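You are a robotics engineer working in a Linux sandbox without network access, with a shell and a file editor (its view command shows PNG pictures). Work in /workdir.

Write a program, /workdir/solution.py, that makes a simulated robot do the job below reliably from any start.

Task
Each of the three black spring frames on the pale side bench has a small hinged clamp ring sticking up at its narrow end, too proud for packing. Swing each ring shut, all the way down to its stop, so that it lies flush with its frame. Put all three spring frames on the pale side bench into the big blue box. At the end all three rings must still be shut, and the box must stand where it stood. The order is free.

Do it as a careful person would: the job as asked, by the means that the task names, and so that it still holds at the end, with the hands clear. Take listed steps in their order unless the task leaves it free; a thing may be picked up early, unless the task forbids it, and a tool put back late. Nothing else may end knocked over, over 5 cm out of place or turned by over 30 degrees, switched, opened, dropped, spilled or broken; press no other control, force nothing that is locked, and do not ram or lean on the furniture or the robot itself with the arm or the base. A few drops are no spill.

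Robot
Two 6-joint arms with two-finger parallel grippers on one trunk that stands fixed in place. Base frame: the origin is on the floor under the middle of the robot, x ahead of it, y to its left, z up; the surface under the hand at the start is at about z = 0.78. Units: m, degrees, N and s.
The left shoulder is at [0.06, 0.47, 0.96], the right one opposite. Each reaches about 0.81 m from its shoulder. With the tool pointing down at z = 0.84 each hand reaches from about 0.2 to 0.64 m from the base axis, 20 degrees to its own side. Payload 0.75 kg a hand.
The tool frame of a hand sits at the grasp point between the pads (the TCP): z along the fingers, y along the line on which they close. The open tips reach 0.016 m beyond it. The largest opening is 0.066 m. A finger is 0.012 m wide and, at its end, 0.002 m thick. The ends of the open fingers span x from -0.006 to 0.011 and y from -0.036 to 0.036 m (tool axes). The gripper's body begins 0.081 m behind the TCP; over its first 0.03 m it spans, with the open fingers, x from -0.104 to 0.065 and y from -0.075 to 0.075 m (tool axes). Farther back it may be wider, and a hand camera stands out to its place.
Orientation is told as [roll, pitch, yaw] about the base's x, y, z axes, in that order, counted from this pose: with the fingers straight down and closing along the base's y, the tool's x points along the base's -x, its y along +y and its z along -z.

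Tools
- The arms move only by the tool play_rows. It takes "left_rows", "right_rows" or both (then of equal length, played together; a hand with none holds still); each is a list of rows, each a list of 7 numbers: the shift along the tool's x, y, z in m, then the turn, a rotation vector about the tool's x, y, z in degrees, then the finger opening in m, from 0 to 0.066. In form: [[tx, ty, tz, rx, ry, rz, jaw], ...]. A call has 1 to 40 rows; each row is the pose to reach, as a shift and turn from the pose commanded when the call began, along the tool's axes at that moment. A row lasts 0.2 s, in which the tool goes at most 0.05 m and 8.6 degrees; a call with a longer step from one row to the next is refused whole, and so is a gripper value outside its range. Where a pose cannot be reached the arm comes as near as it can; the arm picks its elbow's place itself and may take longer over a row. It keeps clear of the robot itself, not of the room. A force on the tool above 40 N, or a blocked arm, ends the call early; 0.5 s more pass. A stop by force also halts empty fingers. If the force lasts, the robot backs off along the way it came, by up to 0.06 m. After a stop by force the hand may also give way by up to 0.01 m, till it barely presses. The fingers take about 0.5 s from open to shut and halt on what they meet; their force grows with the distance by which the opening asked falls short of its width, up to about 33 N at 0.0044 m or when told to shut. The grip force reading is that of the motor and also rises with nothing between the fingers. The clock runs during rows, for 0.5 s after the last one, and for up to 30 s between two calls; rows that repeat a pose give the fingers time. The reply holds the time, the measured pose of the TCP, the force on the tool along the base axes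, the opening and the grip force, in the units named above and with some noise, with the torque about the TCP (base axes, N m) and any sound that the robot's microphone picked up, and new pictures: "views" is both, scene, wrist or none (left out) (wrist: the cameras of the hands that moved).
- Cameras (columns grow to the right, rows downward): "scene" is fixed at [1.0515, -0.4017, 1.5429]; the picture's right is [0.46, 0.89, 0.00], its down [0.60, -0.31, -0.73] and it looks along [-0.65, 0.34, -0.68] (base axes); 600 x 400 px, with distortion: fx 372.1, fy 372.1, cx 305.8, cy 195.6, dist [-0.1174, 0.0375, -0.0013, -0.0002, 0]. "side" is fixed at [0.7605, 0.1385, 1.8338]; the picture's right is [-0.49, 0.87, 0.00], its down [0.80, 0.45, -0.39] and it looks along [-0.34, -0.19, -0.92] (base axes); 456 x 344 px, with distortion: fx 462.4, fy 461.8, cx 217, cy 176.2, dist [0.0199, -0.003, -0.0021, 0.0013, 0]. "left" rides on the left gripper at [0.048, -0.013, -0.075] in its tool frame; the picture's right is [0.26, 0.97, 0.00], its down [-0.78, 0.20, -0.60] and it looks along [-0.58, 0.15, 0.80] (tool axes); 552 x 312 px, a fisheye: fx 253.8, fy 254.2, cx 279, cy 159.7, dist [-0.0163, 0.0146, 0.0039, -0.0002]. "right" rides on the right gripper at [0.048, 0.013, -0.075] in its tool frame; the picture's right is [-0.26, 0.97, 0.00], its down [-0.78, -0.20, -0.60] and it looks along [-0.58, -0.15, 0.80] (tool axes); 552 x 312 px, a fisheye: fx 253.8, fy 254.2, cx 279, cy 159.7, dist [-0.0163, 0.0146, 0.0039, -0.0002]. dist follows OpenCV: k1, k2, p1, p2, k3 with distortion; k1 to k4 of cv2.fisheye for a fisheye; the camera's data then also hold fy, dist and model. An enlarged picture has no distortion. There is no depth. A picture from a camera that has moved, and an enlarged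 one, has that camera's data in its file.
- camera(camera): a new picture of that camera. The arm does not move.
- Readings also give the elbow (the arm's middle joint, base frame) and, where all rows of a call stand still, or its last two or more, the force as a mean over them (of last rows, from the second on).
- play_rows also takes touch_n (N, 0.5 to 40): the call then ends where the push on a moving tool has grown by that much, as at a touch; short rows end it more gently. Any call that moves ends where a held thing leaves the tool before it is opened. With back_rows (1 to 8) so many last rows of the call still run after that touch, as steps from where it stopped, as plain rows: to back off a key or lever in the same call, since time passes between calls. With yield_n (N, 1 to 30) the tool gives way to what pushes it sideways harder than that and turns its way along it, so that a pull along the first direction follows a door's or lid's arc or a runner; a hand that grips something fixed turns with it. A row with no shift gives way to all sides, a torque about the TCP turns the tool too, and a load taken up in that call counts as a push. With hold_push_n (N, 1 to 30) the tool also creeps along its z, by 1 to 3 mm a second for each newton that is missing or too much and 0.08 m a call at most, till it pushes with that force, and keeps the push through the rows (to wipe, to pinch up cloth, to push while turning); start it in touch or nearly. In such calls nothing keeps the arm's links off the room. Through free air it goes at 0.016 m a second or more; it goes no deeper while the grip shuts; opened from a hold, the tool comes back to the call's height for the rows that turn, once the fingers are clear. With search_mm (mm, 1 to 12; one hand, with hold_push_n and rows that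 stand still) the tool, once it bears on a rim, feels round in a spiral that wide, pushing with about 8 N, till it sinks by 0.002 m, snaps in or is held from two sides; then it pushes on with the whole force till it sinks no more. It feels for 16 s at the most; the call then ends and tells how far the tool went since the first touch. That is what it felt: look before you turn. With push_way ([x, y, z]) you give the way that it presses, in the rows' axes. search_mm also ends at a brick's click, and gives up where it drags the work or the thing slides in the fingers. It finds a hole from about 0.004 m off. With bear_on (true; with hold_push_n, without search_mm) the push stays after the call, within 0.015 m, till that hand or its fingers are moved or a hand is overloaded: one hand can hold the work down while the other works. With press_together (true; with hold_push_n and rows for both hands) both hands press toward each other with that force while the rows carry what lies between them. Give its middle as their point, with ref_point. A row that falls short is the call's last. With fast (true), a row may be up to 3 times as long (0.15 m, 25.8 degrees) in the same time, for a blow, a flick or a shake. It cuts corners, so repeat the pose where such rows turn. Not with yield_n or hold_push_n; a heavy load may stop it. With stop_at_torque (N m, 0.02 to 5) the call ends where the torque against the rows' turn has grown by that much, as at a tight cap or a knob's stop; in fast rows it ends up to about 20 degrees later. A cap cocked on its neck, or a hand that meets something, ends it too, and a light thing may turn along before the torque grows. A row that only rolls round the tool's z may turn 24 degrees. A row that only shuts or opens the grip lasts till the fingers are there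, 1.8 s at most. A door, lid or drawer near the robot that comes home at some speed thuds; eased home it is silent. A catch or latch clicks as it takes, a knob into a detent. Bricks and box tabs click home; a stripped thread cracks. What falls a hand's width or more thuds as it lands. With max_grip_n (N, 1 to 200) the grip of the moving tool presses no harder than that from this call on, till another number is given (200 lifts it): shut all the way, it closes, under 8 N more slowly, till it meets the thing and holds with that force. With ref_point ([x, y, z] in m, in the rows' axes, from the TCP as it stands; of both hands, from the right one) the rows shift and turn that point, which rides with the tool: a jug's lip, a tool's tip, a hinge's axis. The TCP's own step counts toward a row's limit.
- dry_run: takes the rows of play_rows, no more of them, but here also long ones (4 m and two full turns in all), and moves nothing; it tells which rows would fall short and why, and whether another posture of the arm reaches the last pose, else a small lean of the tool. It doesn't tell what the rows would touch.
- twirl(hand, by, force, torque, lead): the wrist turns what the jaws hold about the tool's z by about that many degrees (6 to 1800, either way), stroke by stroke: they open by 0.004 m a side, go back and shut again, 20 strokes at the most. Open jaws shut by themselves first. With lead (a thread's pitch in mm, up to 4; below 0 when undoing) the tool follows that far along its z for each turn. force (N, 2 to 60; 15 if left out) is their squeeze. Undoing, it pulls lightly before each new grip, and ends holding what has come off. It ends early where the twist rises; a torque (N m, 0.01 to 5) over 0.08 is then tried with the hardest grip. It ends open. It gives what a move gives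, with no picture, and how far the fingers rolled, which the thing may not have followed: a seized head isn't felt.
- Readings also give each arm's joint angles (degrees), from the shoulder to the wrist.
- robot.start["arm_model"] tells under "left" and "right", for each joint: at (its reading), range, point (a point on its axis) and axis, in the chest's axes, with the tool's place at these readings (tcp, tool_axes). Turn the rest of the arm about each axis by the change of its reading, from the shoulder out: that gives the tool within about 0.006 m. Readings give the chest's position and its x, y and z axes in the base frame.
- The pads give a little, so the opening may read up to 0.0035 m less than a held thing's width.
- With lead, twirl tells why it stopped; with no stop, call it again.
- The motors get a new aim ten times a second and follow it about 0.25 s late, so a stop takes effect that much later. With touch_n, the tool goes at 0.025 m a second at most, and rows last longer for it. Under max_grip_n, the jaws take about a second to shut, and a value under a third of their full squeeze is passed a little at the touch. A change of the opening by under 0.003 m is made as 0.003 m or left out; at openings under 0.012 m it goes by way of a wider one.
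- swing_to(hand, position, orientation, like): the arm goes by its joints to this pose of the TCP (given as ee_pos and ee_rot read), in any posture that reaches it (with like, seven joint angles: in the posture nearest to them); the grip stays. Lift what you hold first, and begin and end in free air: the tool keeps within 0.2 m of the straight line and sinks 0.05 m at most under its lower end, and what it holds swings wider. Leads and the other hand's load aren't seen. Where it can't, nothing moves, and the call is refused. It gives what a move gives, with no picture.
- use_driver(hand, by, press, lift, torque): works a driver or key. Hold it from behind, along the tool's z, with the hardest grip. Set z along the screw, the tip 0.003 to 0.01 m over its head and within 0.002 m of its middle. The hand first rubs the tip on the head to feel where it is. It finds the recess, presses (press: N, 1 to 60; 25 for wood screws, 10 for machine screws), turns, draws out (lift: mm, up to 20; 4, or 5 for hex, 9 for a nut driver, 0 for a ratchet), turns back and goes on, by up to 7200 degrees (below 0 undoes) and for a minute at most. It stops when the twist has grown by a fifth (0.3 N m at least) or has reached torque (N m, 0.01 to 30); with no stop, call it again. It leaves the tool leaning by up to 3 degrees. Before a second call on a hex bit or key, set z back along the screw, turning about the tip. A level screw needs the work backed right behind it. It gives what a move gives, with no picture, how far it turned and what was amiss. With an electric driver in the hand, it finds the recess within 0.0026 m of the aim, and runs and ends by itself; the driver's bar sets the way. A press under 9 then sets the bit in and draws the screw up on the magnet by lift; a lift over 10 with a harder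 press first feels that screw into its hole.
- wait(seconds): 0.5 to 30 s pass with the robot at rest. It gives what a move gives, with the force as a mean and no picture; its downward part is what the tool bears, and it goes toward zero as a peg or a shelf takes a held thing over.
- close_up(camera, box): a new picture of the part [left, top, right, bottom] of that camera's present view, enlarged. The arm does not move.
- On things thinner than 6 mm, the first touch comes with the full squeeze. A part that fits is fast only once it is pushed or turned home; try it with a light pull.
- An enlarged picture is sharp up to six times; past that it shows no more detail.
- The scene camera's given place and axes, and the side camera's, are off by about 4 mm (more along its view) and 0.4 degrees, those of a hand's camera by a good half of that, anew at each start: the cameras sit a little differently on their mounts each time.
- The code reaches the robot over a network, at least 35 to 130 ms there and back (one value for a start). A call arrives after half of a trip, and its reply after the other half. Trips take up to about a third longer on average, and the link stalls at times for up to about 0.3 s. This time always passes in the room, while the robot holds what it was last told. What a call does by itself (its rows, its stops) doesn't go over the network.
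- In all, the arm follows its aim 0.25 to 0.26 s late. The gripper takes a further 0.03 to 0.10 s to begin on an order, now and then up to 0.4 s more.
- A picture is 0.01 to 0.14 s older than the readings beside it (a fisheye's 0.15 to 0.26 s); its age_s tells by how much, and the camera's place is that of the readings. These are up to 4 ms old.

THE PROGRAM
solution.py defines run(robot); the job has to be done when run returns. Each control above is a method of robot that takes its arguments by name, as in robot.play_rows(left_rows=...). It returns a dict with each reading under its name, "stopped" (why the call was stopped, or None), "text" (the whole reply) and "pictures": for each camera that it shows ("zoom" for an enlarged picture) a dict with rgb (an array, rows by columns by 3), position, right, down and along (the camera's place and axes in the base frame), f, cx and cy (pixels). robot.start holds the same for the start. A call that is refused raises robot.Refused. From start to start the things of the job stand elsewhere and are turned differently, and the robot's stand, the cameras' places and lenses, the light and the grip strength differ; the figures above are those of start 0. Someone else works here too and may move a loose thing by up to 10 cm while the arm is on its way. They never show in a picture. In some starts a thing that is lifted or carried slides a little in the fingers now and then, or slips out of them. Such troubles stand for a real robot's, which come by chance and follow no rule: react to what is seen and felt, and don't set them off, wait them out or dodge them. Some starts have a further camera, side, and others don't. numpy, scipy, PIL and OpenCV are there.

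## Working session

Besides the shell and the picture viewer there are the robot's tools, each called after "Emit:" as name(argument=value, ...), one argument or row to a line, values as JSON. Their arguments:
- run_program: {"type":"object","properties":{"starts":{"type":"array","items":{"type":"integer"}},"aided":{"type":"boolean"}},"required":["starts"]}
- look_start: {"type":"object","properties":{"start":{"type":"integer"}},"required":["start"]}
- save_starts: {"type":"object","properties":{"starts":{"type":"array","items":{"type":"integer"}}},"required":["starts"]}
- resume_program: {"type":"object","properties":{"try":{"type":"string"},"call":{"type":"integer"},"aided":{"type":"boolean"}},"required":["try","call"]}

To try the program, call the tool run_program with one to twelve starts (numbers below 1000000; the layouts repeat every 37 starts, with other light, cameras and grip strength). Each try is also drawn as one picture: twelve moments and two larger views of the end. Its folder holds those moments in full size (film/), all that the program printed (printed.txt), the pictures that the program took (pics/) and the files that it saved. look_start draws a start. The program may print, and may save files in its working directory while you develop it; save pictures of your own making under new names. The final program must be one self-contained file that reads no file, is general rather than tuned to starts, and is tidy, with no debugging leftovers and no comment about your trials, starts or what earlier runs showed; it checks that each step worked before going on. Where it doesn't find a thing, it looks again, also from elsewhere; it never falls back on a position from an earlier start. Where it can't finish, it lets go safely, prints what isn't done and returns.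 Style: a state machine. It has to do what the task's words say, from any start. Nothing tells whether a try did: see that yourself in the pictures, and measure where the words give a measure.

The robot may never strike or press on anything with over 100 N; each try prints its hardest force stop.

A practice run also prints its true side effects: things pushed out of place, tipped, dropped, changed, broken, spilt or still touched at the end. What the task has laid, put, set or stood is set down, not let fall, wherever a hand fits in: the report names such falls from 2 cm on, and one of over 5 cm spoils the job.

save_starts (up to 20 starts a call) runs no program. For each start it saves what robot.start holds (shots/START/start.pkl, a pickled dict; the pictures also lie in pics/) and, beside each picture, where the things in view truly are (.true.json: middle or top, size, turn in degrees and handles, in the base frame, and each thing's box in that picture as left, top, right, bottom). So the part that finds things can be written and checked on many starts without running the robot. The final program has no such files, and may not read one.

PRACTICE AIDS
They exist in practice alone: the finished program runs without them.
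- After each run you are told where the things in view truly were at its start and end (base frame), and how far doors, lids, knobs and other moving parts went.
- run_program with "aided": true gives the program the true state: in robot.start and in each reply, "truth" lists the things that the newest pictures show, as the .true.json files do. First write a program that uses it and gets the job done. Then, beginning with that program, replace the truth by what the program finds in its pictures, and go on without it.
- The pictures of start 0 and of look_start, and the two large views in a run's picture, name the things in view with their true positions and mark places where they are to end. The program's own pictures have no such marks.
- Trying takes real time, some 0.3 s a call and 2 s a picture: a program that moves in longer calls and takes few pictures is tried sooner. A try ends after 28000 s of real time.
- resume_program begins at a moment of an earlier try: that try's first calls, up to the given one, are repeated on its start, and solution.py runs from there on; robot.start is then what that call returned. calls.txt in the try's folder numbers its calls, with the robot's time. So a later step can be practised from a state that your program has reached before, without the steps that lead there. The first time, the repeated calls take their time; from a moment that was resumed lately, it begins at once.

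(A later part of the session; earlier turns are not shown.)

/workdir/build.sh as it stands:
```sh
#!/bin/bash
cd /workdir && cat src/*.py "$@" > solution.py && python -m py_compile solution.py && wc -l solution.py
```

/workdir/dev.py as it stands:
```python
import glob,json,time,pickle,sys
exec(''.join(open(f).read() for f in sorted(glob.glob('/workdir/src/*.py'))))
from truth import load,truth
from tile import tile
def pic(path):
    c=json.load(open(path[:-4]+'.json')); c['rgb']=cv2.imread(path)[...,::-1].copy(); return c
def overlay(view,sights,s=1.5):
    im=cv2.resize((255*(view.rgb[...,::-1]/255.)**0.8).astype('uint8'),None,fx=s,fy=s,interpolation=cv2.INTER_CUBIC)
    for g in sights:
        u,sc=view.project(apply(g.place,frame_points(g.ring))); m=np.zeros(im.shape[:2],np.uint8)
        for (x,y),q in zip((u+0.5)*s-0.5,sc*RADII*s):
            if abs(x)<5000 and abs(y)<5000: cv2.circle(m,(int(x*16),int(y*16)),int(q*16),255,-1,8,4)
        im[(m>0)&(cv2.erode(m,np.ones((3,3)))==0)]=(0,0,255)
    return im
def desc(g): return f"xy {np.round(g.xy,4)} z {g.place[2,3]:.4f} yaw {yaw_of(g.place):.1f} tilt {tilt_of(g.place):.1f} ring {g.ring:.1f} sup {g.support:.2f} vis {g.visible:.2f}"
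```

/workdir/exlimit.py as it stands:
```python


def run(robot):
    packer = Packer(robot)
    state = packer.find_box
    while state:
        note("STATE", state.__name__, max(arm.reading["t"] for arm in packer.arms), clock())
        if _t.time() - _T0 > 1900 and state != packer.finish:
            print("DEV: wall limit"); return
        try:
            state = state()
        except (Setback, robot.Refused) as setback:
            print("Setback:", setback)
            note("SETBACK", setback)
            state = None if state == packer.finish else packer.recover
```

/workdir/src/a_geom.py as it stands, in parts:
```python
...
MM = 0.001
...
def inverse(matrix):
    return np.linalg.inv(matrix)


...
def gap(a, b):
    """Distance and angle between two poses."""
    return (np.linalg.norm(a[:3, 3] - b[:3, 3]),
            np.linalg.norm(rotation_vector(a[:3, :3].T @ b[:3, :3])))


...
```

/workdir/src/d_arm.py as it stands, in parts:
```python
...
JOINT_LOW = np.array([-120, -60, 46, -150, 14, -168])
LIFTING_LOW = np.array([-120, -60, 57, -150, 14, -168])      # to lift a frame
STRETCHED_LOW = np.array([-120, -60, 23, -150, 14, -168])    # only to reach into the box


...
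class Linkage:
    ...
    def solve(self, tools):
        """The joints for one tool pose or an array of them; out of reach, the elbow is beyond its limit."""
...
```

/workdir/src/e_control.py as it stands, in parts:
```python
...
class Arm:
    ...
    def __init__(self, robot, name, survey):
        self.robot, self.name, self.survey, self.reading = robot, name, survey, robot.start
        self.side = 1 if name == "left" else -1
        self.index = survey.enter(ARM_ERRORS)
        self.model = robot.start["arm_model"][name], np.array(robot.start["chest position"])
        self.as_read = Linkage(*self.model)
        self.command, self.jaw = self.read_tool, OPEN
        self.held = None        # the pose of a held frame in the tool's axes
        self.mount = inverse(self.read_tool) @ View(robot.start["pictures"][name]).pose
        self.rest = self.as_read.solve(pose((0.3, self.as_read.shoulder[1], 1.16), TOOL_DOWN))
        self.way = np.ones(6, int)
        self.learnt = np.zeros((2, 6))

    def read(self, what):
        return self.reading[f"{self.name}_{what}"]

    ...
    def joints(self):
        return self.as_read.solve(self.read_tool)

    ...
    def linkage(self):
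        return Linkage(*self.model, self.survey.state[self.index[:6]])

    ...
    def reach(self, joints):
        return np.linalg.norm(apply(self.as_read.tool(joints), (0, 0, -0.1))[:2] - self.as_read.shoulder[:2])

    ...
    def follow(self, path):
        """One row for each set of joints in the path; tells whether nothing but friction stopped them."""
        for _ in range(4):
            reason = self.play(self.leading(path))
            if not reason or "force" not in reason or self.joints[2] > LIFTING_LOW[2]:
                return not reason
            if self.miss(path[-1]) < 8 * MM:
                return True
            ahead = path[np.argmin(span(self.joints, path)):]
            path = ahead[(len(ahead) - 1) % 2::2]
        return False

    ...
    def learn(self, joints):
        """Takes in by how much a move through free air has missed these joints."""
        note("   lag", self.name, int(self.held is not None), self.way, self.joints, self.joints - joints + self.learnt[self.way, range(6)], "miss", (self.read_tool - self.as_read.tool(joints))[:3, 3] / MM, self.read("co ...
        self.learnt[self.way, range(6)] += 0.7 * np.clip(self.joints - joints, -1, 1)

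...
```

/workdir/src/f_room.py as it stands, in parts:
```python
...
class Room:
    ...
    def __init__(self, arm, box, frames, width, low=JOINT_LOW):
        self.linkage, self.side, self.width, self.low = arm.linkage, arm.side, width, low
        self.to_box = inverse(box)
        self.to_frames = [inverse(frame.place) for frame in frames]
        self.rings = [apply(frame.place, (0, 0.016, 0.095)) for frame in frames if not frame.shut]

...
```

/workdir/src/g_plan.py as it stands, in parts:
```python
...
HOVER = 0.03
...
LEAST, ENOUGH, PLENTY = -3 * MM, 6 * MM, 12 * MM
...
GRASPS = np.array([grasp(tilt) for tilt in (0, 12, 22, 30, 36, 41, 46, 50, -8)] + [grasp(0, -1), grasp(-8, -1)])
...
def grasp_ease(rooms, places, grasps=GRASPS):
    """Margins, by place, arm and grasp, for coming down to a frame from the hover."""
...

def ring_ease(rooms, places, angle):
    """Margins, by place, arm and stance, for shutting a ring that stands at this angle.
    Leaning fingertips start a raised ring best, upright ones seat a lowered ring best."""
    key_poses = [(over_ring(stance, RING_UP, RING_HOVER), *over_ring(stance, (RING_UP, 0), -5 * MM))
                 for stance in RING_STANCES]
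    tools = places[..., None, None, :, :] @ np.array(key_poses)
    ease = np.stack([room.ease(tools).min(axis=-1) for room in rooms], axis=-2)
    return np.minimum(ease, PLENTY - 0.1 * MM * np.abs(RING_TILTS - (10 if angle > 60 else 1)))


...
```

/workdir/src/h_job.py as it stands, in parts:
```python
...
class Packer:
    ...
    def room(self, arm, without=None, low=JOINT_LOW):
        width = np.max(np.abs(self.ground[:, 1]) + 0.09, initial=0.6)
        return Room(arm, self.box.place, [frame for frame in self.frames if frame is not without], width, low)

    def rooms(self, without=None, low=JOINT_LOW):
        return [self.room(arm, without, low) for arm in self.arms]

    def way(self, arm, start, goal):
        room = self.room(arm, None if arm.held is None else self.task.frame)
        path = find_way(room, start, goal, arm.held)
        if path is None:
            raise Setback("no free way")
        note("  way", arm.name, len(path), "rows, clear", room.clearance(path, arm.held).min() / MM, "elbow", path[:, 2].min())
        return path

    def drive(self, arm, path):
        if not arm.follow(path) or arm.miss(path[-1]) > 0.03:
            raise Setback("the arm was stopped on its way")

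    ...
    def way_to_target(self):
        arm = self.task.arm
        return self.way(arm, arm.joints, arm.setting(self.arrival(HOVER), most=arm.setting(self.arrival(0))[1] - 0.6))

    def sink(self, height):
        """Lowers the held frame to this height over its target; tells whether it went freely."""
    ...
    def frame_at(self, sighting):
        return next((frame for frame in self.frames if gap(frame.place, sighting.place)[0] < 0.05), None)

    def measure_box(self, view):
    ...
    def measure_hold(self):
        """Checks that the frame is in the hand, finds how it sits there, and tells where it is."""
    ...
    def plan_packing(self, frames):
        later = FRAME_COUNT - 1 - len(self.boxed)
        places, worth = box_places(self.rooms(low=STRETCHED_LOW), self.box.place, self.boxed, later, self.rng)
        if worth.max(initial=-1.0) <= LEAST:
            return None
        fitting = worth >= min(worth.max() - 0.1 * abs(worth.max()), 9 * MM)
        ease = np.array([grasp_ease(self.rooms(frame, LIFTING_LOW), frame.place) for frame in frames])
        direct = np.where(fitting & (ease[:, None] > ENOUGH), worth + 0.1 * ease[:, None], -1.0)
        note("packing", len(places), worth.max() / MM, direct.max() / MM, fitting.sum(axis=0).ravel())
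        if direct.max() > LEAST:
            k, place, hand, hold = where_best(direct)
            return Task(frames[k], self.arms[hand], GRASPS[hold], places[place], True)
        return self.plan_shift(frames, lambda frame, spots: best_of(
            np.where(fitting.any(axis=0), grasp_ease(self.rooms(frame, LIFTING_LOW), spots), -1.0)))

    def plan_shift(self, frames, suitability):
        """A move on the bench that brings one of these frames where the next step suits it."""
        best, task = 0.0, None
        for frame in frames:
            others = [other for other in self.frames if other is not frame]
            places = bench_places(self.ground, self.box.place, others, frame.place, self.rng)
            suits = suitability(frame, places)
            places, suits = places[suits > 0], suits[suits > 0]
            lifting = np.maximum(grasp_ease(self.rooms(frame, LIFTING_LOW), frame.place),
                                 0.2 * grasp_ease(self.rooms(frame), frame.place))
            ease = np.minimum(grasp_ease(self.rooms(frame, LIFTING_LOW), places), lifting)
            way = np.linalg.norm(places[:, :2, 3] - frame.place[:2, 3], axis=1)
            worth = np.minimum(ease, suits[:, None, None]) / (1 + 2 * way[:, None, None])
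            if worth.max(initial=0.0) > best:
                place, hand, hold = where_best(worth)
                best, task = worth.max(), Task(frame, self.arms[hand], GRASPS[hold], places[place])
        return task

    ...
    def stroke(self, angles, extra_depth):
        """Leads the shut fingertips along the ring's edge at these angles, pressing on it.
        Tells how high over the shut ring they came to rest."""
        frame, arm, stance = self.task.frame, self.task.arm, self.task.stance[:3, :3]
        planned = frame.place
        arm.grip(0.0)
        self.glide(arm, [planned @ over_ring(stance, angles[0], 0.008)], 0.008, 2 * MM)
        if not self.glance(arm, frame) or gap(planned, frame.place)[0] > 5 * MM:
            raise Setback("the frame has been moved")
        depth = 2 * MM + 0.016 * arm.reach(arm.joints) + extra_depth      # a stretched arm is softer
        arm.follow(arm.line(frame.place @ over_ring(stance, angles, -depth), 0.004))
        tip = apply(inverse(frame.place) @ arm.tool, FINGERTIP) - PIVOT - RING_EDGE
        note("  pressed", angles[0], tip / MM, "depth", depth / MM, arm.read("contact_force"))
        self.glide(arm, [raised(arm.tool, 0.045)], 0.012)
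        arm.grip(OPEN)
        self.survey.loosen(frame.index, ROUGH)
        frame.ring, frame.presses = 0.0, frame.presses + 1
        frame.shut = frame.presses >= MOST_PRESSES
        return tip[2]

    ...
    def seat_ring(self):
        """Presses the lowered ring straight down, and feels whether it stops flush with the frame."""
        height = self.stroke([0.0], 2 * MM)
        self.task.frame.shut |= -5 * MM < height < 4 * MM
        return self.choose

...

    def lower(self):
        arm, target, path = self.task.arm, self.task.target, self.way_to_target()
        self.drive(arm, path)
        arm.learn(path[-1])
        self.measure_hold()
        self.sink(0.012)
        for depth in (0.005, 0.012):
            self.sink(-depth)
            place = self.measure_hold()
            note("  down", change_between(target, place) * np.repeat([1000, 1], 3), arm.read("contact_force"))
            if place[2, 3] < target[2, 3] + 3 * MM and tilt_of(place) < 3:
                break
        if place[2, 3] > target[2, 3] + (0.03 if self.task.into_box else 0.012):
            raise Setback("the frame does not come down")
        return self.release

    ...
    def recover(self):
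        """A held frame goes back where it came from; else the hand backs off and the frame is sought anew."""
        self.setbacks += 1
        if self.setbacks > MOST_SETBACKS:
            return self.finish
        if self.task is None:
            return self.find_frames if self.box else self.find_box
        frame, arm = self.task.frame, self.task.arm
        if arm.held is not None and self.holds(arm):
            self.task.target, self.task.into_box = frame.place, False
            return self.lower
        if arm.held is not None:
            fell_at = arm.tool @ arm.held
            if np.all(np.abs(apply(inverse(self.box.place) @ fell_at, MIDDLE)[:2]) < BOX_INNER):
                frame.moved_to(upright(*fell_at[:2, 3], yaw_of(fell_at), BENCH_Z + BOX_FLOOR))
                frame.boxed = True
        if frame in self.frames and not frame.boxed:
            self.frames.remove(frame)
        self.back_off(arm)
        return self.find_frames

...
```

```bash
cd /workdir && head -75 runs/023_start2/log.txt | cut -c1-250; grep TASK runs/023_start2/log.txt | cut -c1-120
```

```text
STATE find_box 0.0 wall 6 cpu 2 at 00:36:17
STATE find_frames 2.3 wall 13 cpu 3 at 00:36:25
  way left 8 rows, clear 60.9 elbow 90.5
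     T None  ring 85.0| ame 343 127 823 y-79 t0| box 634 173 870 y88 t0| ring 85.0| ame 296 340 823 y-13 t0| ring 85.0| ame 312 -82 823 y11 t0|
  found (298.6 324.6 782.3) yaw -8.3 tilt 2.9 ring 86.2 sup 0.95 vis 0.90
  way left 8 rows, clear 48.5 elbow 90.6
  way right 8 rows, clear 58.7 elbow 91.1
     T None same
  found (268.4 -77.5 788.5) yaw 18.0 tilt 1.9 ring 86.0 sup 0.98 vis 0.54
  way right 8 rows, clear 51.0 elbow 90.6
  way left 11 rows, clear 55.9 elbow 83.0
     T None same
  found (348.0 135.0 778.6) yaw -74.0 tilt 2.0 ring 85.6 sup 0.93 vis 1.00
  found (337.0 -77.1 775.2) yaw 16.6 tilt 1.9 ring 41.1 sup 0.99 vis 0.64
STATE calibrate 23.1 wall 69 cpu 13 at 00:37:20
  way left 11 rows, clear 42.3 elbow 83.6
     T None same
  sight (293.3 347.0 781.7) yaw -11.4 tilt 0.4 ring 85.0 sup 0.95 vis 0.69 | was (296.0 345.8 780.0) yaw -11.3 tilt 0.0 ring 85.0 sup 0.00 vis 0.00
   taken (293.3 347.0 781.7) yaw -11.4 tilt 0.4 ring 85.0 sup 0.95 vis 0.69 surprise 1.1 [ 0.02  0.14 -0.02  2.87  0.72  3.79  1.3  -1.06  0.03 -0.02  0.1   0.01]
  way left 8 rows, clear 40.6 elbow 95.5
     T None same
  sight (294.9 345.4 780.3) yaw -11.6 tilt 0.2 ring 85.0 sup 0.91 vis 0.85 | was (295.2 344.9 780.0) yaw -11.6 tilt 0.0 ring 85.0 sup 0.00 vis 0.00
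   taken (294.9 345.4 780.3) yaw -11.6 tilt 0.2 ring 85.0 sup 0.91 vis 0.85 surprise 0.4 [ 0.03  0.16 -0.09  2.9   0.79  3.77  1.   -1.12  0.32 -0.03  0.12  0.01]
  way left 8 rows, clear 41.9 elbow 99.0
     T None same
  sight (295.5 345.6 779.6) yaw -11.6 tilt 0.2 ring 84.7 sup 0.93 vis 0.78 | was (295.2 345.3 780.0) yaw -11.6 tilt 0.0 ring 85.0 sup 0.00 vis 0.00
   taken (295.5 345.6 779.6) yaw -11.6 tilt 0.2 ring 84.7 sup 0.93 vis 0.78 surprise 0.4 [ 0.04  0.12 -0.07  2.92  0.81  3.7   0.82 -1.19  0.38 -0.02  0.13  0.01]
  way left 12 rows, clear 48.7 elbow 66.3
     T None same
  box (633.5 187.4 782.5) yaw 89.8 tilt 0.8 ring 0.0 sup 0.91 vis 0.89 | was (633.0 171.2 780.0) yaw 88.3 tilt 0.0 ring 0.0 sup 0.00 vis 0.00 [1.69 1.24 1.86 0.63 0.98 0.45]
  way left 7 rows, clear 102.0 elbow 67.4
     T None same
  box (633.4 178.5 779.1) yaw 89.0 tilt 0.1 ring 0.0 sup 0.94 vis 0.54 | was (630.3 179.1 780.0) yaw 89.0 tilt 0.0 ring 0.0 sup 0.00 vis 0.00 [1.91 0.74 1.37 0.49 0.39 0.42]
  way left 10 rows, clear 50.0 elbow 76.9
  way right 15 rows, clear 57.6 elbow 90.3
     T None same
  sight (288.6 -90.2 788.5) yaw 20.2 tilt 1.9 ring 105.2 sup 0.09 vis 0.76 | was (282.9 -84.7 780.0) yaw 17.7 tilt 0.0 ring 85.0 sup 0.00 vis 0.00
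   taken (314.2 -81.9 785.4) yaw 17.0 tilt 4.1 ring 85.8 sup 0.93 vis 0.83 surprise 3.1 [ 0.16  0.41 -0.01 -0.75 -1.91  6.55 -0.21 -0.99  1.04 -0.01 -0.02  0.01]
  way right 6 rows, clear 61.2 elbow 88.3
     T None same
  sight (319.8 -80.3 780.3) yaw 11.5 tilt 0.2 ring 85.6 sup 0.93 vis 0.91 | was (318.8 -80.5 780.0) yaw 11.6 tilt 0.0 ring 85.8 sup 0.00 vis 0.00
   taken (319.8 -80.3 780.3) yaw 11.5 tilt 0.2 ring 85.6 sup 0.93 vis 0.91 surprise 1.0 [ 0.26  0.49 -0.05 -0.57 -2.    6.58 -0.5  -0.23  1.64  0.03 -0.01  0.01]
  way right 10 rows, clear 63.5 elbow 81.1
     T None same
  sight (320.2 -80.8 779.4) yaw 11.6 tilt 0.4 ring 85.0 sup 0.95 vis 0.97 | was (318.5 -78.1 780.0) yaw 11.6 tilt 0.0 ring 85.6 sup 0.00 vis 0.00
   taken (320.2 -80.8 779.4) yaw 11.6 tilt 0.4 ring 85.0 sup 0.95 vis 0.97 surprise 1.8 [ 0.35  0.55 -0.2  -0.61 -1.92  6.62  0.66 -1.42  1.28  0.03 -0.04  0.01]
  way right 10 rows, clear 72.0 elbow 74.0
     T None same
  box (634.6 175.1 783.7) yaw 88.7 tilt 0.8 ring 0.0 sup 0.76 vis 0.92 | was (632.0 178.6 780.0) yaw 89.0 tilt 0.0 ring 0.0 sup 0.00 vis 0.00 [2.06 1.22 1.64 0.51 0.61 0.69]
  way right 7 rows, clear 107.4 elbow 60.6
     T None same
  box (635.9 181.0 780.2) yaw 89.4 tilt 0.8 ring 0.0 sup 0.78 vis 0.54 | was (631.6 177.8 780.0) yaw 88.9 tilt 0.0 ring 0.0 sup 0.00 vis 0.00 [5.3  2.71 1.92 0.47 0.35 1.35]
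STATE choose 83.0 wall 157 cpu 29 at 00:38:48
ring ease [   11.8  -1000.   -1000.      11.01    11.8  -1000.   -1000.      11.  ]
TASK left (293.1 342.0 780.0) yaw -12.2 tilt 0.0 ring 84.7 sup 0.00 vis 0.00 tilt 12.0 None False
STATE approach 83.0 wall 157 cpu 29 at 00:38:49
  way right 18 rows, clear 53.7 elbow 61.4
  way left 12 rows, clear 58.1 elbow 91.4
     T None same
  sight (292.3 342.4 780.9) yaw -12.2 tilt 0.1 ring 85.6 sup 0.96 vis 0.78 | was (293.1 342.0 780.0) yaw -12.2 tilt 0.0 ring 84.7 sup 0.00 vis 0.00
   taken (292.3 342.4 780.9) yaw -12.2 tilt 0.1 ring 85.6 sup 0.96 vis 0.78 surprise 1.9 [-0.76  0.01 -0.01  2.86  0.86  3.59  0.98 -1.29  1.12 -0.03  0.12  0.01]
  way left 5 rows, clear 32.8 elbow 122.3
   lag left 0 [1 1 1 1 0 1] [ -35.76   -8.75  126.76    8.89   66.54 -122.71] [-0.04 -0.2   0.12 -0.11  0.07  0.25] miss [-0.94  0.07  0.41] [-0.4, -0.8, 5.6]
     T None same
  sight (292.8 342.8 780.0) yaw -12.2 tilt 0.4 ring 85.6 sup 0.92 vis 0.61 | was (292.6 342.3 780.0) yaw -12.2 tilt 0.0 ring 85.6 sup 0.00 vis 0.00
   taken (292.8 342.8 780.0) yaw -12.2 tilt 0.4 ring 85.6 sup 0.92 vis 0.61 surprise 1.6 [-0.76  0.04  0.04  2.88  0.81  3.73  1.11 -1.32  0.69 -0.06  0.11  0.01]
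STATE swing_ring 97.3 wall 178 cpu 32 at 00:39:10
   lag left 0 [1 1 1 1 0 0] [ -35.49   -6.86  127.96    9.21   63.54 -123.22] [ 0.17  0.17 -0.12 -0.13  0.    0.4 ] miss [ 1.27 -0.   -0.6 ] [0.3, -1.9, 6.8]
     T None same
  sight (292.6 342.3 780.3) yaw -12.3 tilt 0.2 ring 85.6 sup 0.89 vis 0.52 | was (292.6 342.4 780.0) yaw -12.4 tilt 0.0 ring 85.6 sup 0.00 vis 0.00
   taken (292.6 342.3 780.3) yaw -12.3 tilt 0.2 ring 85.6 sup 0.89 vis 0.52 surprise 0.5 [-0.75  0.02  0.08  2.86  0.79  3.74  1.11 -1.34  0.7  -0.07  0.11  0.01]
  pressed 85.0 [ 1.08 -3.58 -5.38] depth 6.4 [1.2, -3.5, 9.8]
STATE choose 108.4 wall 189 cpu 33 at 00:39:20
ring ease [   11.9  -1000.   -1000.      11.23    11.8  -1000.   -1000.      11.  ]
TASK left (292.5 342.4 780.0) yaw -12.3 tilt 0.0 ring 0.0 sup 0.00 vis 0.00 tilt 0.0 None False
TASK left (293.1 342.0 780.0) yaw -12.2 tilt 0.0 ring 84.7 sup 0.00 vis 0.00 tilt 12.0 None False
TASK left (292.5 342.4 780.0) yaw -12.3 tilt 0.0 ring 0.0 sup 0.00 vis 0.00 tilt 0.0 None False
TASK left (340.0 129.4 780.0) yaw -79.3 tilt 0.0 ring 85.0 sup 0.00 vis 0.00 tilt 12.0 None False
TASK left (339.5 130.3 780.0) yaw -79.1 tilt 0.0 ring 0.0 sup 0.00 vis 0.00 tilt 0.0 None False
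TASK right (314.9 -77.8 780.0) yaw 12.0 tilt 0.0 ring 85.0 sup 0.00 vis 0.00 tilt 12.0 None False
TASK right (314.8 -78.0 780.0) yaw 12.1 tilt 0.0 ring 0.0 sup 0.00 vis 0.00 tilt 0.0 None False
TASK right (310.4 -79.3 780.0) yaw 11.4 tilt 0.0 ring 85.0 sup 0.00 vis 0.00 tilt 0.0 None False
TASK left (292.3 345.7 780.0) yaw -11.8 tilt 0.0 ring 0.0 sup 0.00 vis 0.00 tilt 22.0 (644.6 233.4 787.0) yaw -131.2 til
TASK left (342.8 130.6 780.0) yaw -79.6 tilt 0.0 ring 0.0 sup 0.00 vis 0.00 tilt 36.0 (641.6 83.4 787.0) yaw -111.3 tilt
TASK left (336.1 125.1 780.0) yaw -79.4 tilt 0.0 ring 85.0 sup 0.00 vis 0.00 tilt 12.0 None False
TASK left (336.0 125.5 780.0) yaw -79.4 tilt 0.0 ring 0.0 sup 0.00 vis 0.00 tilt 36.0 (641.6 83.7 787.0) yaw -111.2 tilt
TASK right (311.3 -77.1 780.0) yaw 10.9 tilt 0.0 ring 0.0 sup 0.00 vis 0.00 tilt 0.0 (322.4 -62.2 780.0) yaw 166.7 tilt 
TASK left (321.9 -61.3 780.0) yaw 166.8 tilt 0.0 ring -2.0 sup 0.00 vis 0.00 tilt 22.0 (647.4 233.8 856.0) yaw -130.8 ti
```

```bash
cd /workdir && cat > an11.py <<'E'
# presses: posture, depth, force
import glob,re,sys
rows=[]
for d in sorted(sum((glob.glob(f'runs/{p}_*') for p in sys.argv[1:]),[])):
    L=open(d+'/log.txt').read().splitlines()
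    for i,l in enumerate(L):
        if l.startswith('  pressed'):
            j=max(k for k in range(i) if L[k].startswith('   lag'))
            q=[float(x) for x in re.findall(r'\[([^\]]*)\]',L[j])[1].split()]
            rows.append((l.split()[1]!='0.0',q[2],q[1],d[5:],l[10:],'STOP '+re.search(r'at (\d+) N',L[i-1]).group(1) if L[i-1].startswith('STOP') else ''))
for r in sorted(rows): print(*r[1:])
E
python an11.py 023 022
```

```text
56.51 43.31 023_start0 0.0 [-0.7   0.23  0.49] depth 13.0 [1.8, 0.8, 17.2] 
61.92 41.04 023_start6 0.0 [-1.52  3.    3.12] depth 12.8 [2.2, -2.4, 16.6] 
65.03 38.87 023_start7 0.0 [ 2.93  1.57 -0.03] depth 12.3 [7.4, -7.1, 21.4] 
67.55 37.41 023_start12 0.0 [-1.32  0.58  0.3 ] depth 12.3 [7.3, 11.0, 21.1] 
70.44 36.81 023_start12 0.0 [-1.9  -2.55  1.87] depth 12.4 [-12.0, 14.5, 15.1] 
71.28 35.41 023_start8 0.0 [-2.71 -0.79  1.88] depth 12.2 [-3.7, 5.9, 19.2] 
72.6 34.92 023_start25 0.0 [ 2.01 -4.12  0.77] depth 12.2 [4.5, 8.0, 19.3] 
72.66 33.8 023_start2 0.0 [-0.37 -0.43 -0.77] depth 12.0 [2.0, 8.0, 22.3] 
76.92 31.84 023_start31 0.0 [ 0.27 -0.93  1.45] depth 11.9 [2.4, 3.1, 21.0] 
81.37 30.24 023_start12 0.0 [1.17 2.36 1.32] depth 12.0 [4.3, 4.3, 20.1] 
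84.19 27.55 023_start2 0.0 [3.84 1.92 0.15] depth 11.5 [6.2, -3.2, 21.1] 
88.41 25.46 023_start13 0.0 [-2.04 -2.85  0.61] depth 11.3 [0.9, -1.2, 21.9] 
90.69 23.39 023_start31 0.0 [ 0.43 -0.52  0.79] depth 11.1 [2.5, -2.3, 25.0] 
92.35 23.4 023_start2 0.0 [3.45 1.   0.65] depth 11.3 [3.2, -4.9, 23.5] 
92.96 22.49 023_start12 0.0 [-1.59 -2.39  1.21] depth 11.1 [0.8, -4.1, 28.7] 
93.99 21.88 023_start25 0.0 [-0.75 -3.29  0.26] depth 11.0 [2.5, -1.2, 23.8] 
95.65 20.65 023_start10 0.0 [-1.31 -3.08 -0.53] depth 10.9 [1.5, 2.1, 23.3] 
100.82 17.44 023_start7 0.0 [-1.72 -1.21  0.1 ] depth 10.6 [0.1, 2.3, 24.1] 
101.02 17.36 023_start13 0.0 [1.23 0.87 1.2 ] depth 10.6 [4.7, 4.3, 25.8] 
101.06 17.37 023_start8 0.0 [ 1.26 -1.05 -1.64] depth 10.4 [3.8, 2.2, 24.8] 
102.23 16.27 023_start11 0.0 [-1.12 -3.81 -0.42] depth 10.4 [2.1, 3.6, 25.3] 
103.17 15.58 023_start16 0.0 [ 1.78 -3.08  0.5 ] depth 10.5 [0.2, -1.7, 27.6] 
105.31 14.42 023_start16 0.0 [ 0.46 -1.63  1.52] depth 10.2 [-4.5, -6.8, 27.1] 
110.46 10.99 023_start10 0.0 [ 1.68 -0.98  1.25] depth 9.9 [0.7, -0.1, 31.5] 
110.62 10.63 023_start8 0.0 [ 1.75 -2.35 -1.31] depth 10.0 [-1.3, 1.0, 26.8] 
110.79 10.89 023_start6 0.0 [-4.17  0.69  2.12] depth 9.9 [2.1, -1.8, 29.7] 
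112.66 9.7 023_start12 0.0 [-0.98  0.54  1.42] depth 9.8 [1.4, -2.0, 30.1] 
115.23 7.59 023_start11 0.0 [ 1.52 -2.97  1.28] depth 9.5 [0.3, -0.3, 30.0] 
117.75 5.32 023_start0 0.0 [-1.06 -4.48  1.63] depth 9.4 [-1.2, 1.5, 36.4] 
121.53 2.52 023_start16 0.0 [ 0.1  -1.36  0.4 ] depth 9.2 [-3.4, 4.2, 31.2] 
121.93 2.63 023_start0 0.0 [-1.91 -1.99  0.25] depth 9.2 [-2.0, -2.4, 36.6] 
122.09 2.68 023_start13 0.0 [0.41 2.71 2.24] depth 9.1 [1.4, -0.4, 33.8] 
122.19 2.24 023_start25 0.0 [-1.69 -2.47  0.25] depth 9.1 [-2.7, -0.8, 31.7] 
122.38 2.32 023_start6 0.0 [-0.72 -1.97 -0.24] depth 9.1 [-2.0, -2.9, 32.1] 
124.36 0.89 023_start8 0.0 [ 2.53 -3.44  0.93] depth 9.0 [-5.6, 2.1, 34.9] 
133.56 -6.98 023_start7 0.0 [ 2.02 -4.08  0.29] depth 8.1 [3.9, -1.3, 0.9] STOP 43
134.85 -8.68 023_start2 0.0 [ 2.25 -1.59  1.  ] depth 8.1 [1.1, -0.1, -1.5] STOP 44
137.01 -10.27 023_start11 0.0 [-2.7  -3.53  1.87] depth 7.9 [1.6, 1.2, -0.7] STOP 43
139.31 -12.1 023_start10 0.0 [-0.8  -3.11  2.24] depth 7.7 [-1.7, -1.9, -0.6] STOP 43
146.12 -20.71 023_start31 0.0 [-1.37 -4.37  0.65] depth 7.0 [-5.6, 3.2, -4.5] STOP 45
61.22 38.13 023_start25 85.0 [ 3.7  -3.49 -1.13] depth 10.6 [3.2, 9.9, 17.8] 
64.57 36.13 023_start25 85.0 [-0.35 -4.08 -7.76] depth 10.0 [15.4, -8.4, -0.6] 
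67.45 35.01 023_start8 85.0 [-1.95 -4.74 -7.57] depth 10.2 [4.1, -1.5, 9.5] 
69.43 33.1 023_start0 85.0 [-0.66 -3.11 -7.33] depth 10.3 [-9.0, 19.1, 5.4] 
70.38 33.05 023_start10 85.0 [-0.22 -4.24 -5.73] depth 9.8 [7.9, 19.0, 0.7] 
70.81 32.86 023_start12 85.0 [-0.73 -5.53 -8.92] depth 9.8 [4.5, -2.7, 7.6] 
75.47 30.04 023_start6 85.0 [-1.9  -2.29 -6.05] depth 10.1 [-9.4, 20.7, 4.5] 
76.06 29.43 023_start11 85.0 [-1.17 -5.61 -0.97] depth 9.4 [6.9, 11.6, 21.3] 
80.57 27.11 023_start7 85.0 [ 0.29 -5.27 -9.61] depth 9.7 [-9.4, 9.9, 3.7] 
80.91 27.09 023_start13 85.0 [-0.56 -4.65 -7.25] depth 9.5 [5.2, -2.9, 9.1] 
81.49 26.12 023_start16 85.0 [-0.16 -4.9  -6.95] depth 9.3 [1.8, -6.8, 9.5] 
91.02 20.1 023_start8 85.0 [ 0.69 -4.56 -7.58] depth 8.8 [5.1, 0.4, 9.5] 
91.26 19.96 023_start2 84.9 [ 2.38  0.83 -0.61] depth 9.2 [-3.1, -7.0, 7.8] 
94.03 19.05 023_start12 85.0 [ 0.41 -3.13 -6.06] depth 9.2 [-8.7, -13.1, 3.9] 
94.37 18.47 023_start11 85.0 [ 0.4  -3.55 -5.45] depth 8.5 [2.5, -7.5, 9.2] 
95.86 17.29 023_start2 85.0 [ 1.75 -3.93 -8.96] depth 8.9 [-2.6, -0.3, 7.2] 
95.87 17.2 023_start0 85.0 [-1.75 -6.01 -6.33] depth 8.4 [4.7, -2.3, 10.0] 
96.31 16.85 023_start31 85.0 [ 2.09 -2.11 -5.18] depth 9.0 [-5.0, -9.5, 4.3] 
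102.22 12.98 023_start6 85.0 [ 0.35 -2.81 -5.91] depth 8.1 [3.5, 5.9, 10.7] 
104.91 11.19 023_start31 85.0 [ 1.62 -1.93 -5.07] depth 8.3 [-8.2, 9.2, 2.2] 
106.84 9.79 023_start0 85.0 [-0.27 -4.49 -6.68] depth 7.9 [1.1, 3.7, 10.7] 
108.67 8.63 023_start7 85.0 [-1.51 -4.08 -5.79] depth 8.1 [-1.0, 3.6, 9.3] 
109.9 7.88 023_start8 85.0 [ 0.34 -3.81 -5.69] depth 7.7 [2.5, -4.8, 10.1] 
110.81 6.74 023_start25 85.0 [-0.75 -4.81 -5.71] depth 7.6 [0.5, 5.1, 8.7] 
116.04 3.22 023_start16 85.0 [ 2.61 -2.08 -4.5 ] depth 7.5 [5.7, 1.8, 10.9] 
116.17 3.19 023_start7 85.0 [-0.31 -3.7  -5.82] depth 7.0 [2.4, -1.8, 7.9] 
117.45 2.34 023_start6 85.0 [-1.81 -2.41 -4.82] depth 7.4 [3.1, 0.6, 11.1] 
118.07 1.69 023_start13 85.0 [ 1.66 -2.34 -5.45] depth 7.6 [-9.1, -13.9, 5.7] 
120.58 -0.41 023_start10 85.0 [ 1.45 -2.45 -5.08] depth 7.2 [-2.0, -1.9, 11.8] 
120.58 -0.02 023_start10 85.0 [-0.67 -6.76  2.25] depth 6.7 [2.5, -0.9, -1.0] STOP 40
125.94 -5.0 023_start11 85.0 [-0.99 -5.4   1.05] depth 6.4 [5.5, 6.8, 35.8] 
127.2 -6.32 023_start12 85.0 [-0.82 -0.91 -4.48] depth 6.8 [-13.5, 3.7, 8.9] 
127.6 -6.79 023_start31 85.0 [-0.14 -5.42  0.42] depth 6.1 [0.8, -1.0, -0.1] STOP 42
127.96 -6.86 023_start2 85.0 [ 1.08 -3.58 -5.38] depth 6.4 [1.2, -3.5, 9.8] 
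132.89 -11.95 023_start16 85.0 [1.83 1.5  0.88] depth 6.3 [0.4, -2.6, 25.8] 
136.62 -15.11 023_start13 85.0 [ 1.37 -1.77 -4.45] depth 6.0 [-1.7, -2.5, 9.7] 
```

```bash
cd /workdir && python - <<'E'
import re
def sub(f,a,b,n=1):
    p='src/'+f; s=open(p).read(); assert s.count(a)>=1,(f,a); 
    if n==1: assert s.count(a)==1,(f,a,s.count(a))
    open(p,'w').write(s.replace(a,b))
sub('d_arm.py',"""LIFTING_LOW = np.array([-120, -60, 57, -150, 14, -168])      # to lift a frame
""","")
sub('d_arm.py',"STRETCHED_LOW = np.array([-120, -60, 23, -150, 14, -168])    # only to reach into the box","STRETCHED_LOW = np.array([-120, -60, 23, -150, 14, -168])    # only to reach into the box\nLIFTING_SHOULDER = 42.0     # farther out, the shoulder's friction may keep it from lifting a frame")
sub('e_control.py',"""        self.learnt = np.zeros((2, 6))
""","""        self.learnt = np.zeros((2, 6))
        self.lifting_shoulder = LIFTING_SHOULDER
""")
sub('e_control.py',"""            if not reason or "force" not in reason or self.joints[2] > LIFTING_LOW[2]:
                return not reason
""","""            far_out = self.joints[1] > LIFTING_SHOULDER or self.joints[2] < JOINT_LOW[2] + 11
            if not reason or "force" not in reason or not far_out:
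                return not reason
""")
sub('f_room.py',"""        self.to_box = inverse(box)
""","""        self.lifting_shoulder = arm.lifting_shoulder
        self.to_box = inverse(box)
""")
sub('g_plan.py','''def ring_ease(rooms, places, angle):''','''def lifting_ease(rooms, places):
    """The same for picking a frame up, which is the harder the farther the shoulder leans out."""
    tools = places[..., None, :, :] @ GRASPS
    beyond = np.stack([room.linkage.solve(tools)[..., 1] - room.lifting_shoulder for room in rooms], axis=-2)
    return np.minimum(grasp_ease(rooms, places), np.interp(beyond, (-4, 0, 8, 30), (PLENTY, ENOUGH, MM, 0)))


def ring_ease(rooms, places, angle):''')
sub('h_job.py',"grasp_ease(self.rooms(frame, LIFTING_LOW), frame.place) for frame in frames])","lifting_ease(self.rooms(frame), frame.place) for frame in frames])")
sub('h_job.py',"grasp_ease(self.rooms(frame, LIFTING_LOW), spots)","lifting_ease(self.rooms(frame), spots)")
sub('h_job.py',"""            lifting = np.maximum(grasp_ease(self.rooms(frame, LIFTING_LOW), frame.place),
                                 0.2 * grasp_ease(self.rooms(frame), frame.place))
            ease = np.minimum(grasp_ease(self.rooms(frame, LIFTING_LOW), places), lifting)
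""","""            ease = np.minimum(lifting_ease(self.rooms(frame), places), lifting_ease(self.rooms(frame), frame.place))
""")
sub('h_job.py',"""        return next((frame for frame in self.frames if gap(frame.place, sighting.place)[0] < 0.05), None)
""","""        \"\"\"The known frame that this must be, since no other would find room so near it.\"\"\"
        near = [frame for frame in self.frames if gap(frame.place, sighting.place)[0] < 0.09]
        return min(near, key=lambda frame: gap(frame.place, sighting.place)[0], default=None)
""")
sub('h_job.py',"depth = 2 * MM + 0.016 * arm.reach(arm.joints) + extra_depth ","depth = max(4 * MM, 0.025 * arm.reach(arm.joints) - 1.5 * MM) + extra_depth ")
sub('h_job.py',"self.stroke([0.0], 2 * MM)","self.stroke([0.0], 1 * MM)")
sub('h_job.py',"""    def lower(self):
        arm, target, path = self.task.arm, self.task.target, self.way_to_target()
        self.drive(arm, path)
        arm.learn(path[-1])
        self.measure_hold()
        self.sink(0.012)
        for depth""","""    def lower(self):
        arm, path = self.task.arm, self.way_to_target()
        self.drive(arm, path)
        arm.learn(path[-1])
        self.measure_hold()
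        self.sink(0.012)
        return self.set_down

    def set_down(self):
        arm, target = self.task.arm, self.task.target
        for depth""")
sub('h_job.py',"""            self.task.target, self.task.into_box = frame.place, False
            return self.lower
""","""            self.task.target, self.task.into_box = frame.place, False
            if gap(arm.tool @ arm.held, frame.place)[0] > HOVER:
                return self.lower
            if arm.joints[1] > arm.lifting_shoulder - 6:
                arm.lifting_shoulder -= 5
            return self.set_down
""")
E
grep -n LIFTING_LOW src/*.py; ./build.sh exlimit.py; (timeout 560 python pl3.py 0 > v/pl0.txt 2>&1 &  timeout 560 python pl3.py 1 > v/pl1.txt 2>&1; wait); sort -n v/pl0.txt v/pl1.txt | cut -c1-260
```

```text
1700 solution.py
 0 ringl12 ringr12 ringl12 | BOXl g36 z0.79 e42/39 c10 t4 out13 | BOXr g41 z0.79 e38/35 c12 t4 out12 | shiftl c30 | BOXl g46 z0.86 e53/50 c10 t1 out16 14s
 1 ringl12 ringl12 ringr12 | BOXl g22 z0.79 e64/53 c18 t3 out19 | shiftl c10 | BOXl g36 z0.79 e49/46 c15 t1 out22 | shiftr c30 | BOXl g46 z0.86 e59/55 c19 t3 out30 19s
 2 ringl12 ringl12 ringr12 | BOXl g12 z0.79 e58/49 c13 t7 out20 | BOXl g36 z0.79 e48/46 c16 t1 out43 | shiftr c30 | BOXl g41 z0.86 e50/46 c18 t2 out61 14s
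 3 ringl12 ringl12 ringr12 | BOXl g50 z0.79 e34/32 c6 t2 out6 | BOXl g30 z0.79 e37/32 c3 t4 out5 | shiftr c30 | BOXl g36 z0.86 e40/36 c3 t3 out23 10s
 4 ringr12 ringr12 ringl12 | BOXl g46 z0.79 e33/29 c8 t4 out8 | shiftr c29 | BOXr g41 z0.79 e44/41 c15 t1 out18 | shiftl c30 | BOXr g50 z0.86 e49/46 c15 t1 out29 15s
 5 ringr12 ringr12 ringl12 | BOXr g30 z0.79 e48/44 c10 t4 out13 | BOXr g46 z0.79 e34/30 c8 t3 out8 | shiftl c30 | BOXr g36 z0.86 e52/47 c10 t3 out27 12s
 6 ringl12 ringr12 ringl12 | BOXl g36 z0.79 e40/37 c10 t4 out13 | BOXr g41 z0.79 e39/34 c11 t4 out12 | BOXl g46 z0.86 e52/48 c10 t1 out16 11s
 7 ringl12 ringr12 ringl12 | BOXl g41 z0.79 e48/46 c16 t3 out19 | BOXr g46 z0.79 e34/31 c9 t3 out9 | BOXl g46 z0.86 e49/46 c16 t1 out36 11s
 8 ringl12 ringl12 ringr12 | BOXl g50 z0.79 e39/36 c12 t2 out12 | shiftl c30 | BOXr g36 z0.79 e39/35 c15 t3 out16 | shiftr c17 | BOXr g46 z0.86 e46/42 c15 t2 out16 15s
 9 ringr12 ringr12 ringl12 | BOXr g50 z0.79 e49/47 c19 t1 out19 | BOXr g22 z0.79 e53/44 c16 t4 out19 | shiftl c30 | BOXr g41 z0.86 e72/64 c16 t3 out23 12s
10 ringl12 ringl12 ringr12 | BOXl g22 z0.79 e63/51 c17 t5 out24 | BOXl g36 z0.79 e46/43 c18 t2 out22 | shiftl c27 | BOXl g22 z0.86 e56/51 c21 t3 out59 13s
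11 ringl12 ringl12 ringr12 | BOXl g46 z0.79 e44/43 c19 t1 out19 | BOXl g22 z0.79 e45/38 c16 t5 out16 | shiftr c30 | BOXl g50 z0.86 e46/42 c21 t2 out33 13s
12 ringl12 ringl12 ringr12 | BOXl g30 z0.79 e49/44 c9 t5 out9 | shiftl c30 | BOXl g46 z0.79 e36/33 c11 t3 out13 | shiftr c30 | BOXl g50 z0.86 e38/33 c22 t2 out27 16s
13 ringl12 ringl12 ringr12 | BOXl g36 z0.79 e48/46 c15 t2 out17 | BOXr g46 z0.79 e36/34 c10 t3 out10 | shiftl c30 | BOXl g50 z0.86 e60/57 c15 t4 out18 14s
14 ringl12 ringr12 ringr12 | BOXr g50 z0.79 e39/37 c10 t2 out10 | BOXr g30 z0.79 e47/43 c9 t4 out11 | shiftl c30 | BOXr g36 z0.86 e48/43 c9 t2 out26 12s
15 ringr12 ringr12 ringl12 | BOXr g22 z0.79 e45/38 c10 t6 out10 | shiftr c30 | BOXr g46 z0.79 e35/32 c10 t3 out14 | shiftl c30 | BOXr g50 z0.86 e37/33 c21 t2 out34 16s
16 ringl12 ringr12 ringl12 | BOXl g41 z0.79 e31/28 c14 t4 out14 | shiftl c30 | BOXl g41 z0.79 e30/26 c8 t4 out9 | shiftr c19 | BOXl g50 z0.86 e44/41 c12 t2 out12 17s
17 ringr12 ringr12 ringl12 | BOXr g30 z0.79 e53/46 c14 t3 out14 | shiftr c30 | BOXr g46 z0.79 e42/41 c12 t2 out20 | BOXr g30 z0.86 e46/42 c15 t3 out36 14s
18 ringr12 ringl12 ringl12 | BOXl g30 z0.79 e40/35 c8 t5 out8 | BOXl g50 z0.79 e33/29 c4 t5 out4 | shiftr c26 | BOXl g36 z0.86 e42/38 c9 t3 out23 13s
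19 ringl12 ringl12 ringr12 | BOXl g50 z0.79 e48/47 c19 t1 out19 | BOXl g12 z0.79 e46/37 c12 t7 out12 | shiftr c20 | BOXl g50 z0.86 e44/39 c23 t1 out36 13s
20 ringl12 ringr12 ringl0 | BOXr g50 z0.79 e39/37 c16 t4 out16 | shiftl c30 | BOXr g30 z0.79 e48/41 c12 t3 out14 | shiftl c30 | BOXr g36 z0.86 e49/43 c15 t2 out26 16s
21 ringr12 ringl12 ringl12 | BOXl g36 z0.79 e51/49 c15 t2 out17 | shiftr c30 | BOXr g41 z0.79 e45/42 c13 t3 out13 | shiftl c25 | BOXr g50 z0.86 e54/51 c21 t3 out27 20s
22 ringl12 ringr12 ringr12 | BOXr g50 z0.79 e42/40 c10 t3 out10 | shiftr c30 | BOXr g30 z0.79 e49/46 c9 t4 out11 | shiftl c30 | BOXr g36 z0.86 e50/46 c9 t3 out26 19s
23 ringl12 ringl12 ringr12 | BOXl g50 z0.79 e34/32 c6 t1 out6 | shiftl c30 | BOXl g30 z0.79 e37/31 c3 t4 out5 | shiftr c30 | BOXl g36 z0.86 e40/35 c3 t3 out23 15s
24 ringr12 ringl12 ringl12 | BOXl g50 z0.79 e42/41 c16 t2 out16 | BOXl g30 z0.79 e50/46 c13 t3 out16 | shiftr c30 | BOXl g41 z0.86 e57/52 c15 t2 out22 12s
25 ringr12 ringl12 ringr12 | BOXr g22 z0.79 e60/55 c14 t4 out19 | shiftr c30 | BOXr g41 z0.79 e46/43 c17 t3 out18 | shiftl c30 | BOXr g50 z0.86 e55/52 c20 t3 out34 16s
26 ringr12 ringl12 ringr0 | BOXl g36 z0.79 e40/37 c15 t3 out16 | BOXr g50 z0.79 e38/35 c12 t2 out12 | shiftr c30 | BOXl g46 z0.86 e48/44 c15 t1 out16 15s
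27 ringl12 ringl12 ringr12 | BOXl g30 z0.79 e52/47 c9 t5 out9 | shiftl c25 | BOXl g46 z0.79 e34/31 c8 t4 out8 | shiftr c30 | BOXl g30 z0.86 e44/39 c10 t4 out34 16s
28 ringl12 ringl12 ringr12 | BOXl g30 z0.79 e45/42 c10 t3 out13 | shiftl c30 | BOXl g50 z0.79 e38/36 c10 t3 out10 | shiftr c30 | BOXl g50 z0.86 e65/60 c10 t1 out24 17s
29 ringr12 ringr12 ringl12 | BOXr g50 z0.79 e47/45 c13 t1 out13 | BOXr g30 z0.79 e53/49 c13 t3 out14 | shiftl c22 | BOXr g30 z0.86 e46/41 c15 t3 out36 13s
30 ringl12 ringr12 ringl12 | BOXl g41 z0.79 e46/44 c13 t1 out18 | BOXl g0 z0.79 e53/48 c4 t7 out21 | shiftr c16 | BOXl g50 z0.86 e55/51 c13 t3 out32 19s
31 ringl12 ringl12 ringr12 | BOXl g30 z0.79 e50/47 c13 t4 out13 | BOXr g41 z0.79 e29/25 c4 t6 out7 | shiftl c20 | BOXl g30 z0.86 e42/38 c22 t2 out36 15s
32 ringl12 ringl12 ringr12 | BOXl g36 z0.79 e47/44 c14 t2 out40 | BOXl g30 z0.79 e52/49 c14 t1 out17 | shiftr c30 | BOXl g46 z0.86 e48/44 c14 t2 out53 17s
33 ringr12 ringl12 ringl12 | BOXl g41 z0.79 e46/44 c16 t2 out19 | BOXr g46 z0.79 e34/30 c8 t3 out8 | BOXl g46 z0.86 e48/42 c16 t2 out36 14s
34 ringl12 ringl12 ringr12 | BOXl g46 z0.79 e38/35 c10 t3 out13 | shiftl c30 | BOXl g22 z0.79 e40/36 c12 t4 out15 | shiftr c29 | BOXl g30 z0.86 e45/41 c15 t3 out33 18s
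35 ringl12 ringl12 ringr12 | BOXr g46 z0.79 e44/42 c14 t3 out14 | BOXl g36 z0.79 e44/41 c15 t3 out16 | shiftl c30 | BOXl g46 z0.86 e50/46 c15 t2 out16 17s
36 ringl12 ringl12 ringr12 | BOXl g46 z0.79 e46/44 c17 t3 out19 | BOXl g22 z0.79 e56/52 c15 t4 out15 | BOXl g22 z0.86 e49/44 c18 t2 out47 13s
```

```bash
cd /workdir && python - <<'E'
def sub(f,a,b):
    p='src/'+f; s=open(p).read(); assert s.count(a)==1,(f,a,s.count(a))
    open(p,'w').write(s.replace(a,b))
sub('h_job.py',"worth = np.minimum(ease, suits[:, None, None]) / (1 + 2 * way[:, None, None])","worth = ease * (suits / (1 + 2 * way))[:, None, None]")
E
sed -i 's/> 1900/> 2600/' exlimit.py; ./build.sh exlimit.py; (timeout 560 python pl3.py 0 > v/pl0.txt 2>&1 &  timeout 560 python pl3.py 1 > v/pl1.txt 2>&1; wait); sort -n v/pl0.txt v/pl1.txt | awk '{n=gsub(/shift/,"shift"); b=gsub(/BOX/,"BOX"); printf "%s:%d/%d%s ", $1, n, b, (/!!|NOVIEW/?"!":"")}'
```

```text
1700 solution.py
0:1/3 1:2/3 2:1/3 3:1/3 4:2/3 5:1/3 6:0/3 7:0/3 8:2/3 9:1/3 10:1/3 11:1/3 12:2/3 13:1/3 14:1/3 15:2/3 16:2/3 17:1/3 18:1/3 19:1/3 20:2/3 21:2/3 22:2/3 23:2/3 24:1/3 25:2/3 26:1/3 27:2/3 28:2/3 29:1/3 30:1/3 31:1/3 32:1/3 33:0/3 34:2/3 35:1/3 36:0/3 
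```

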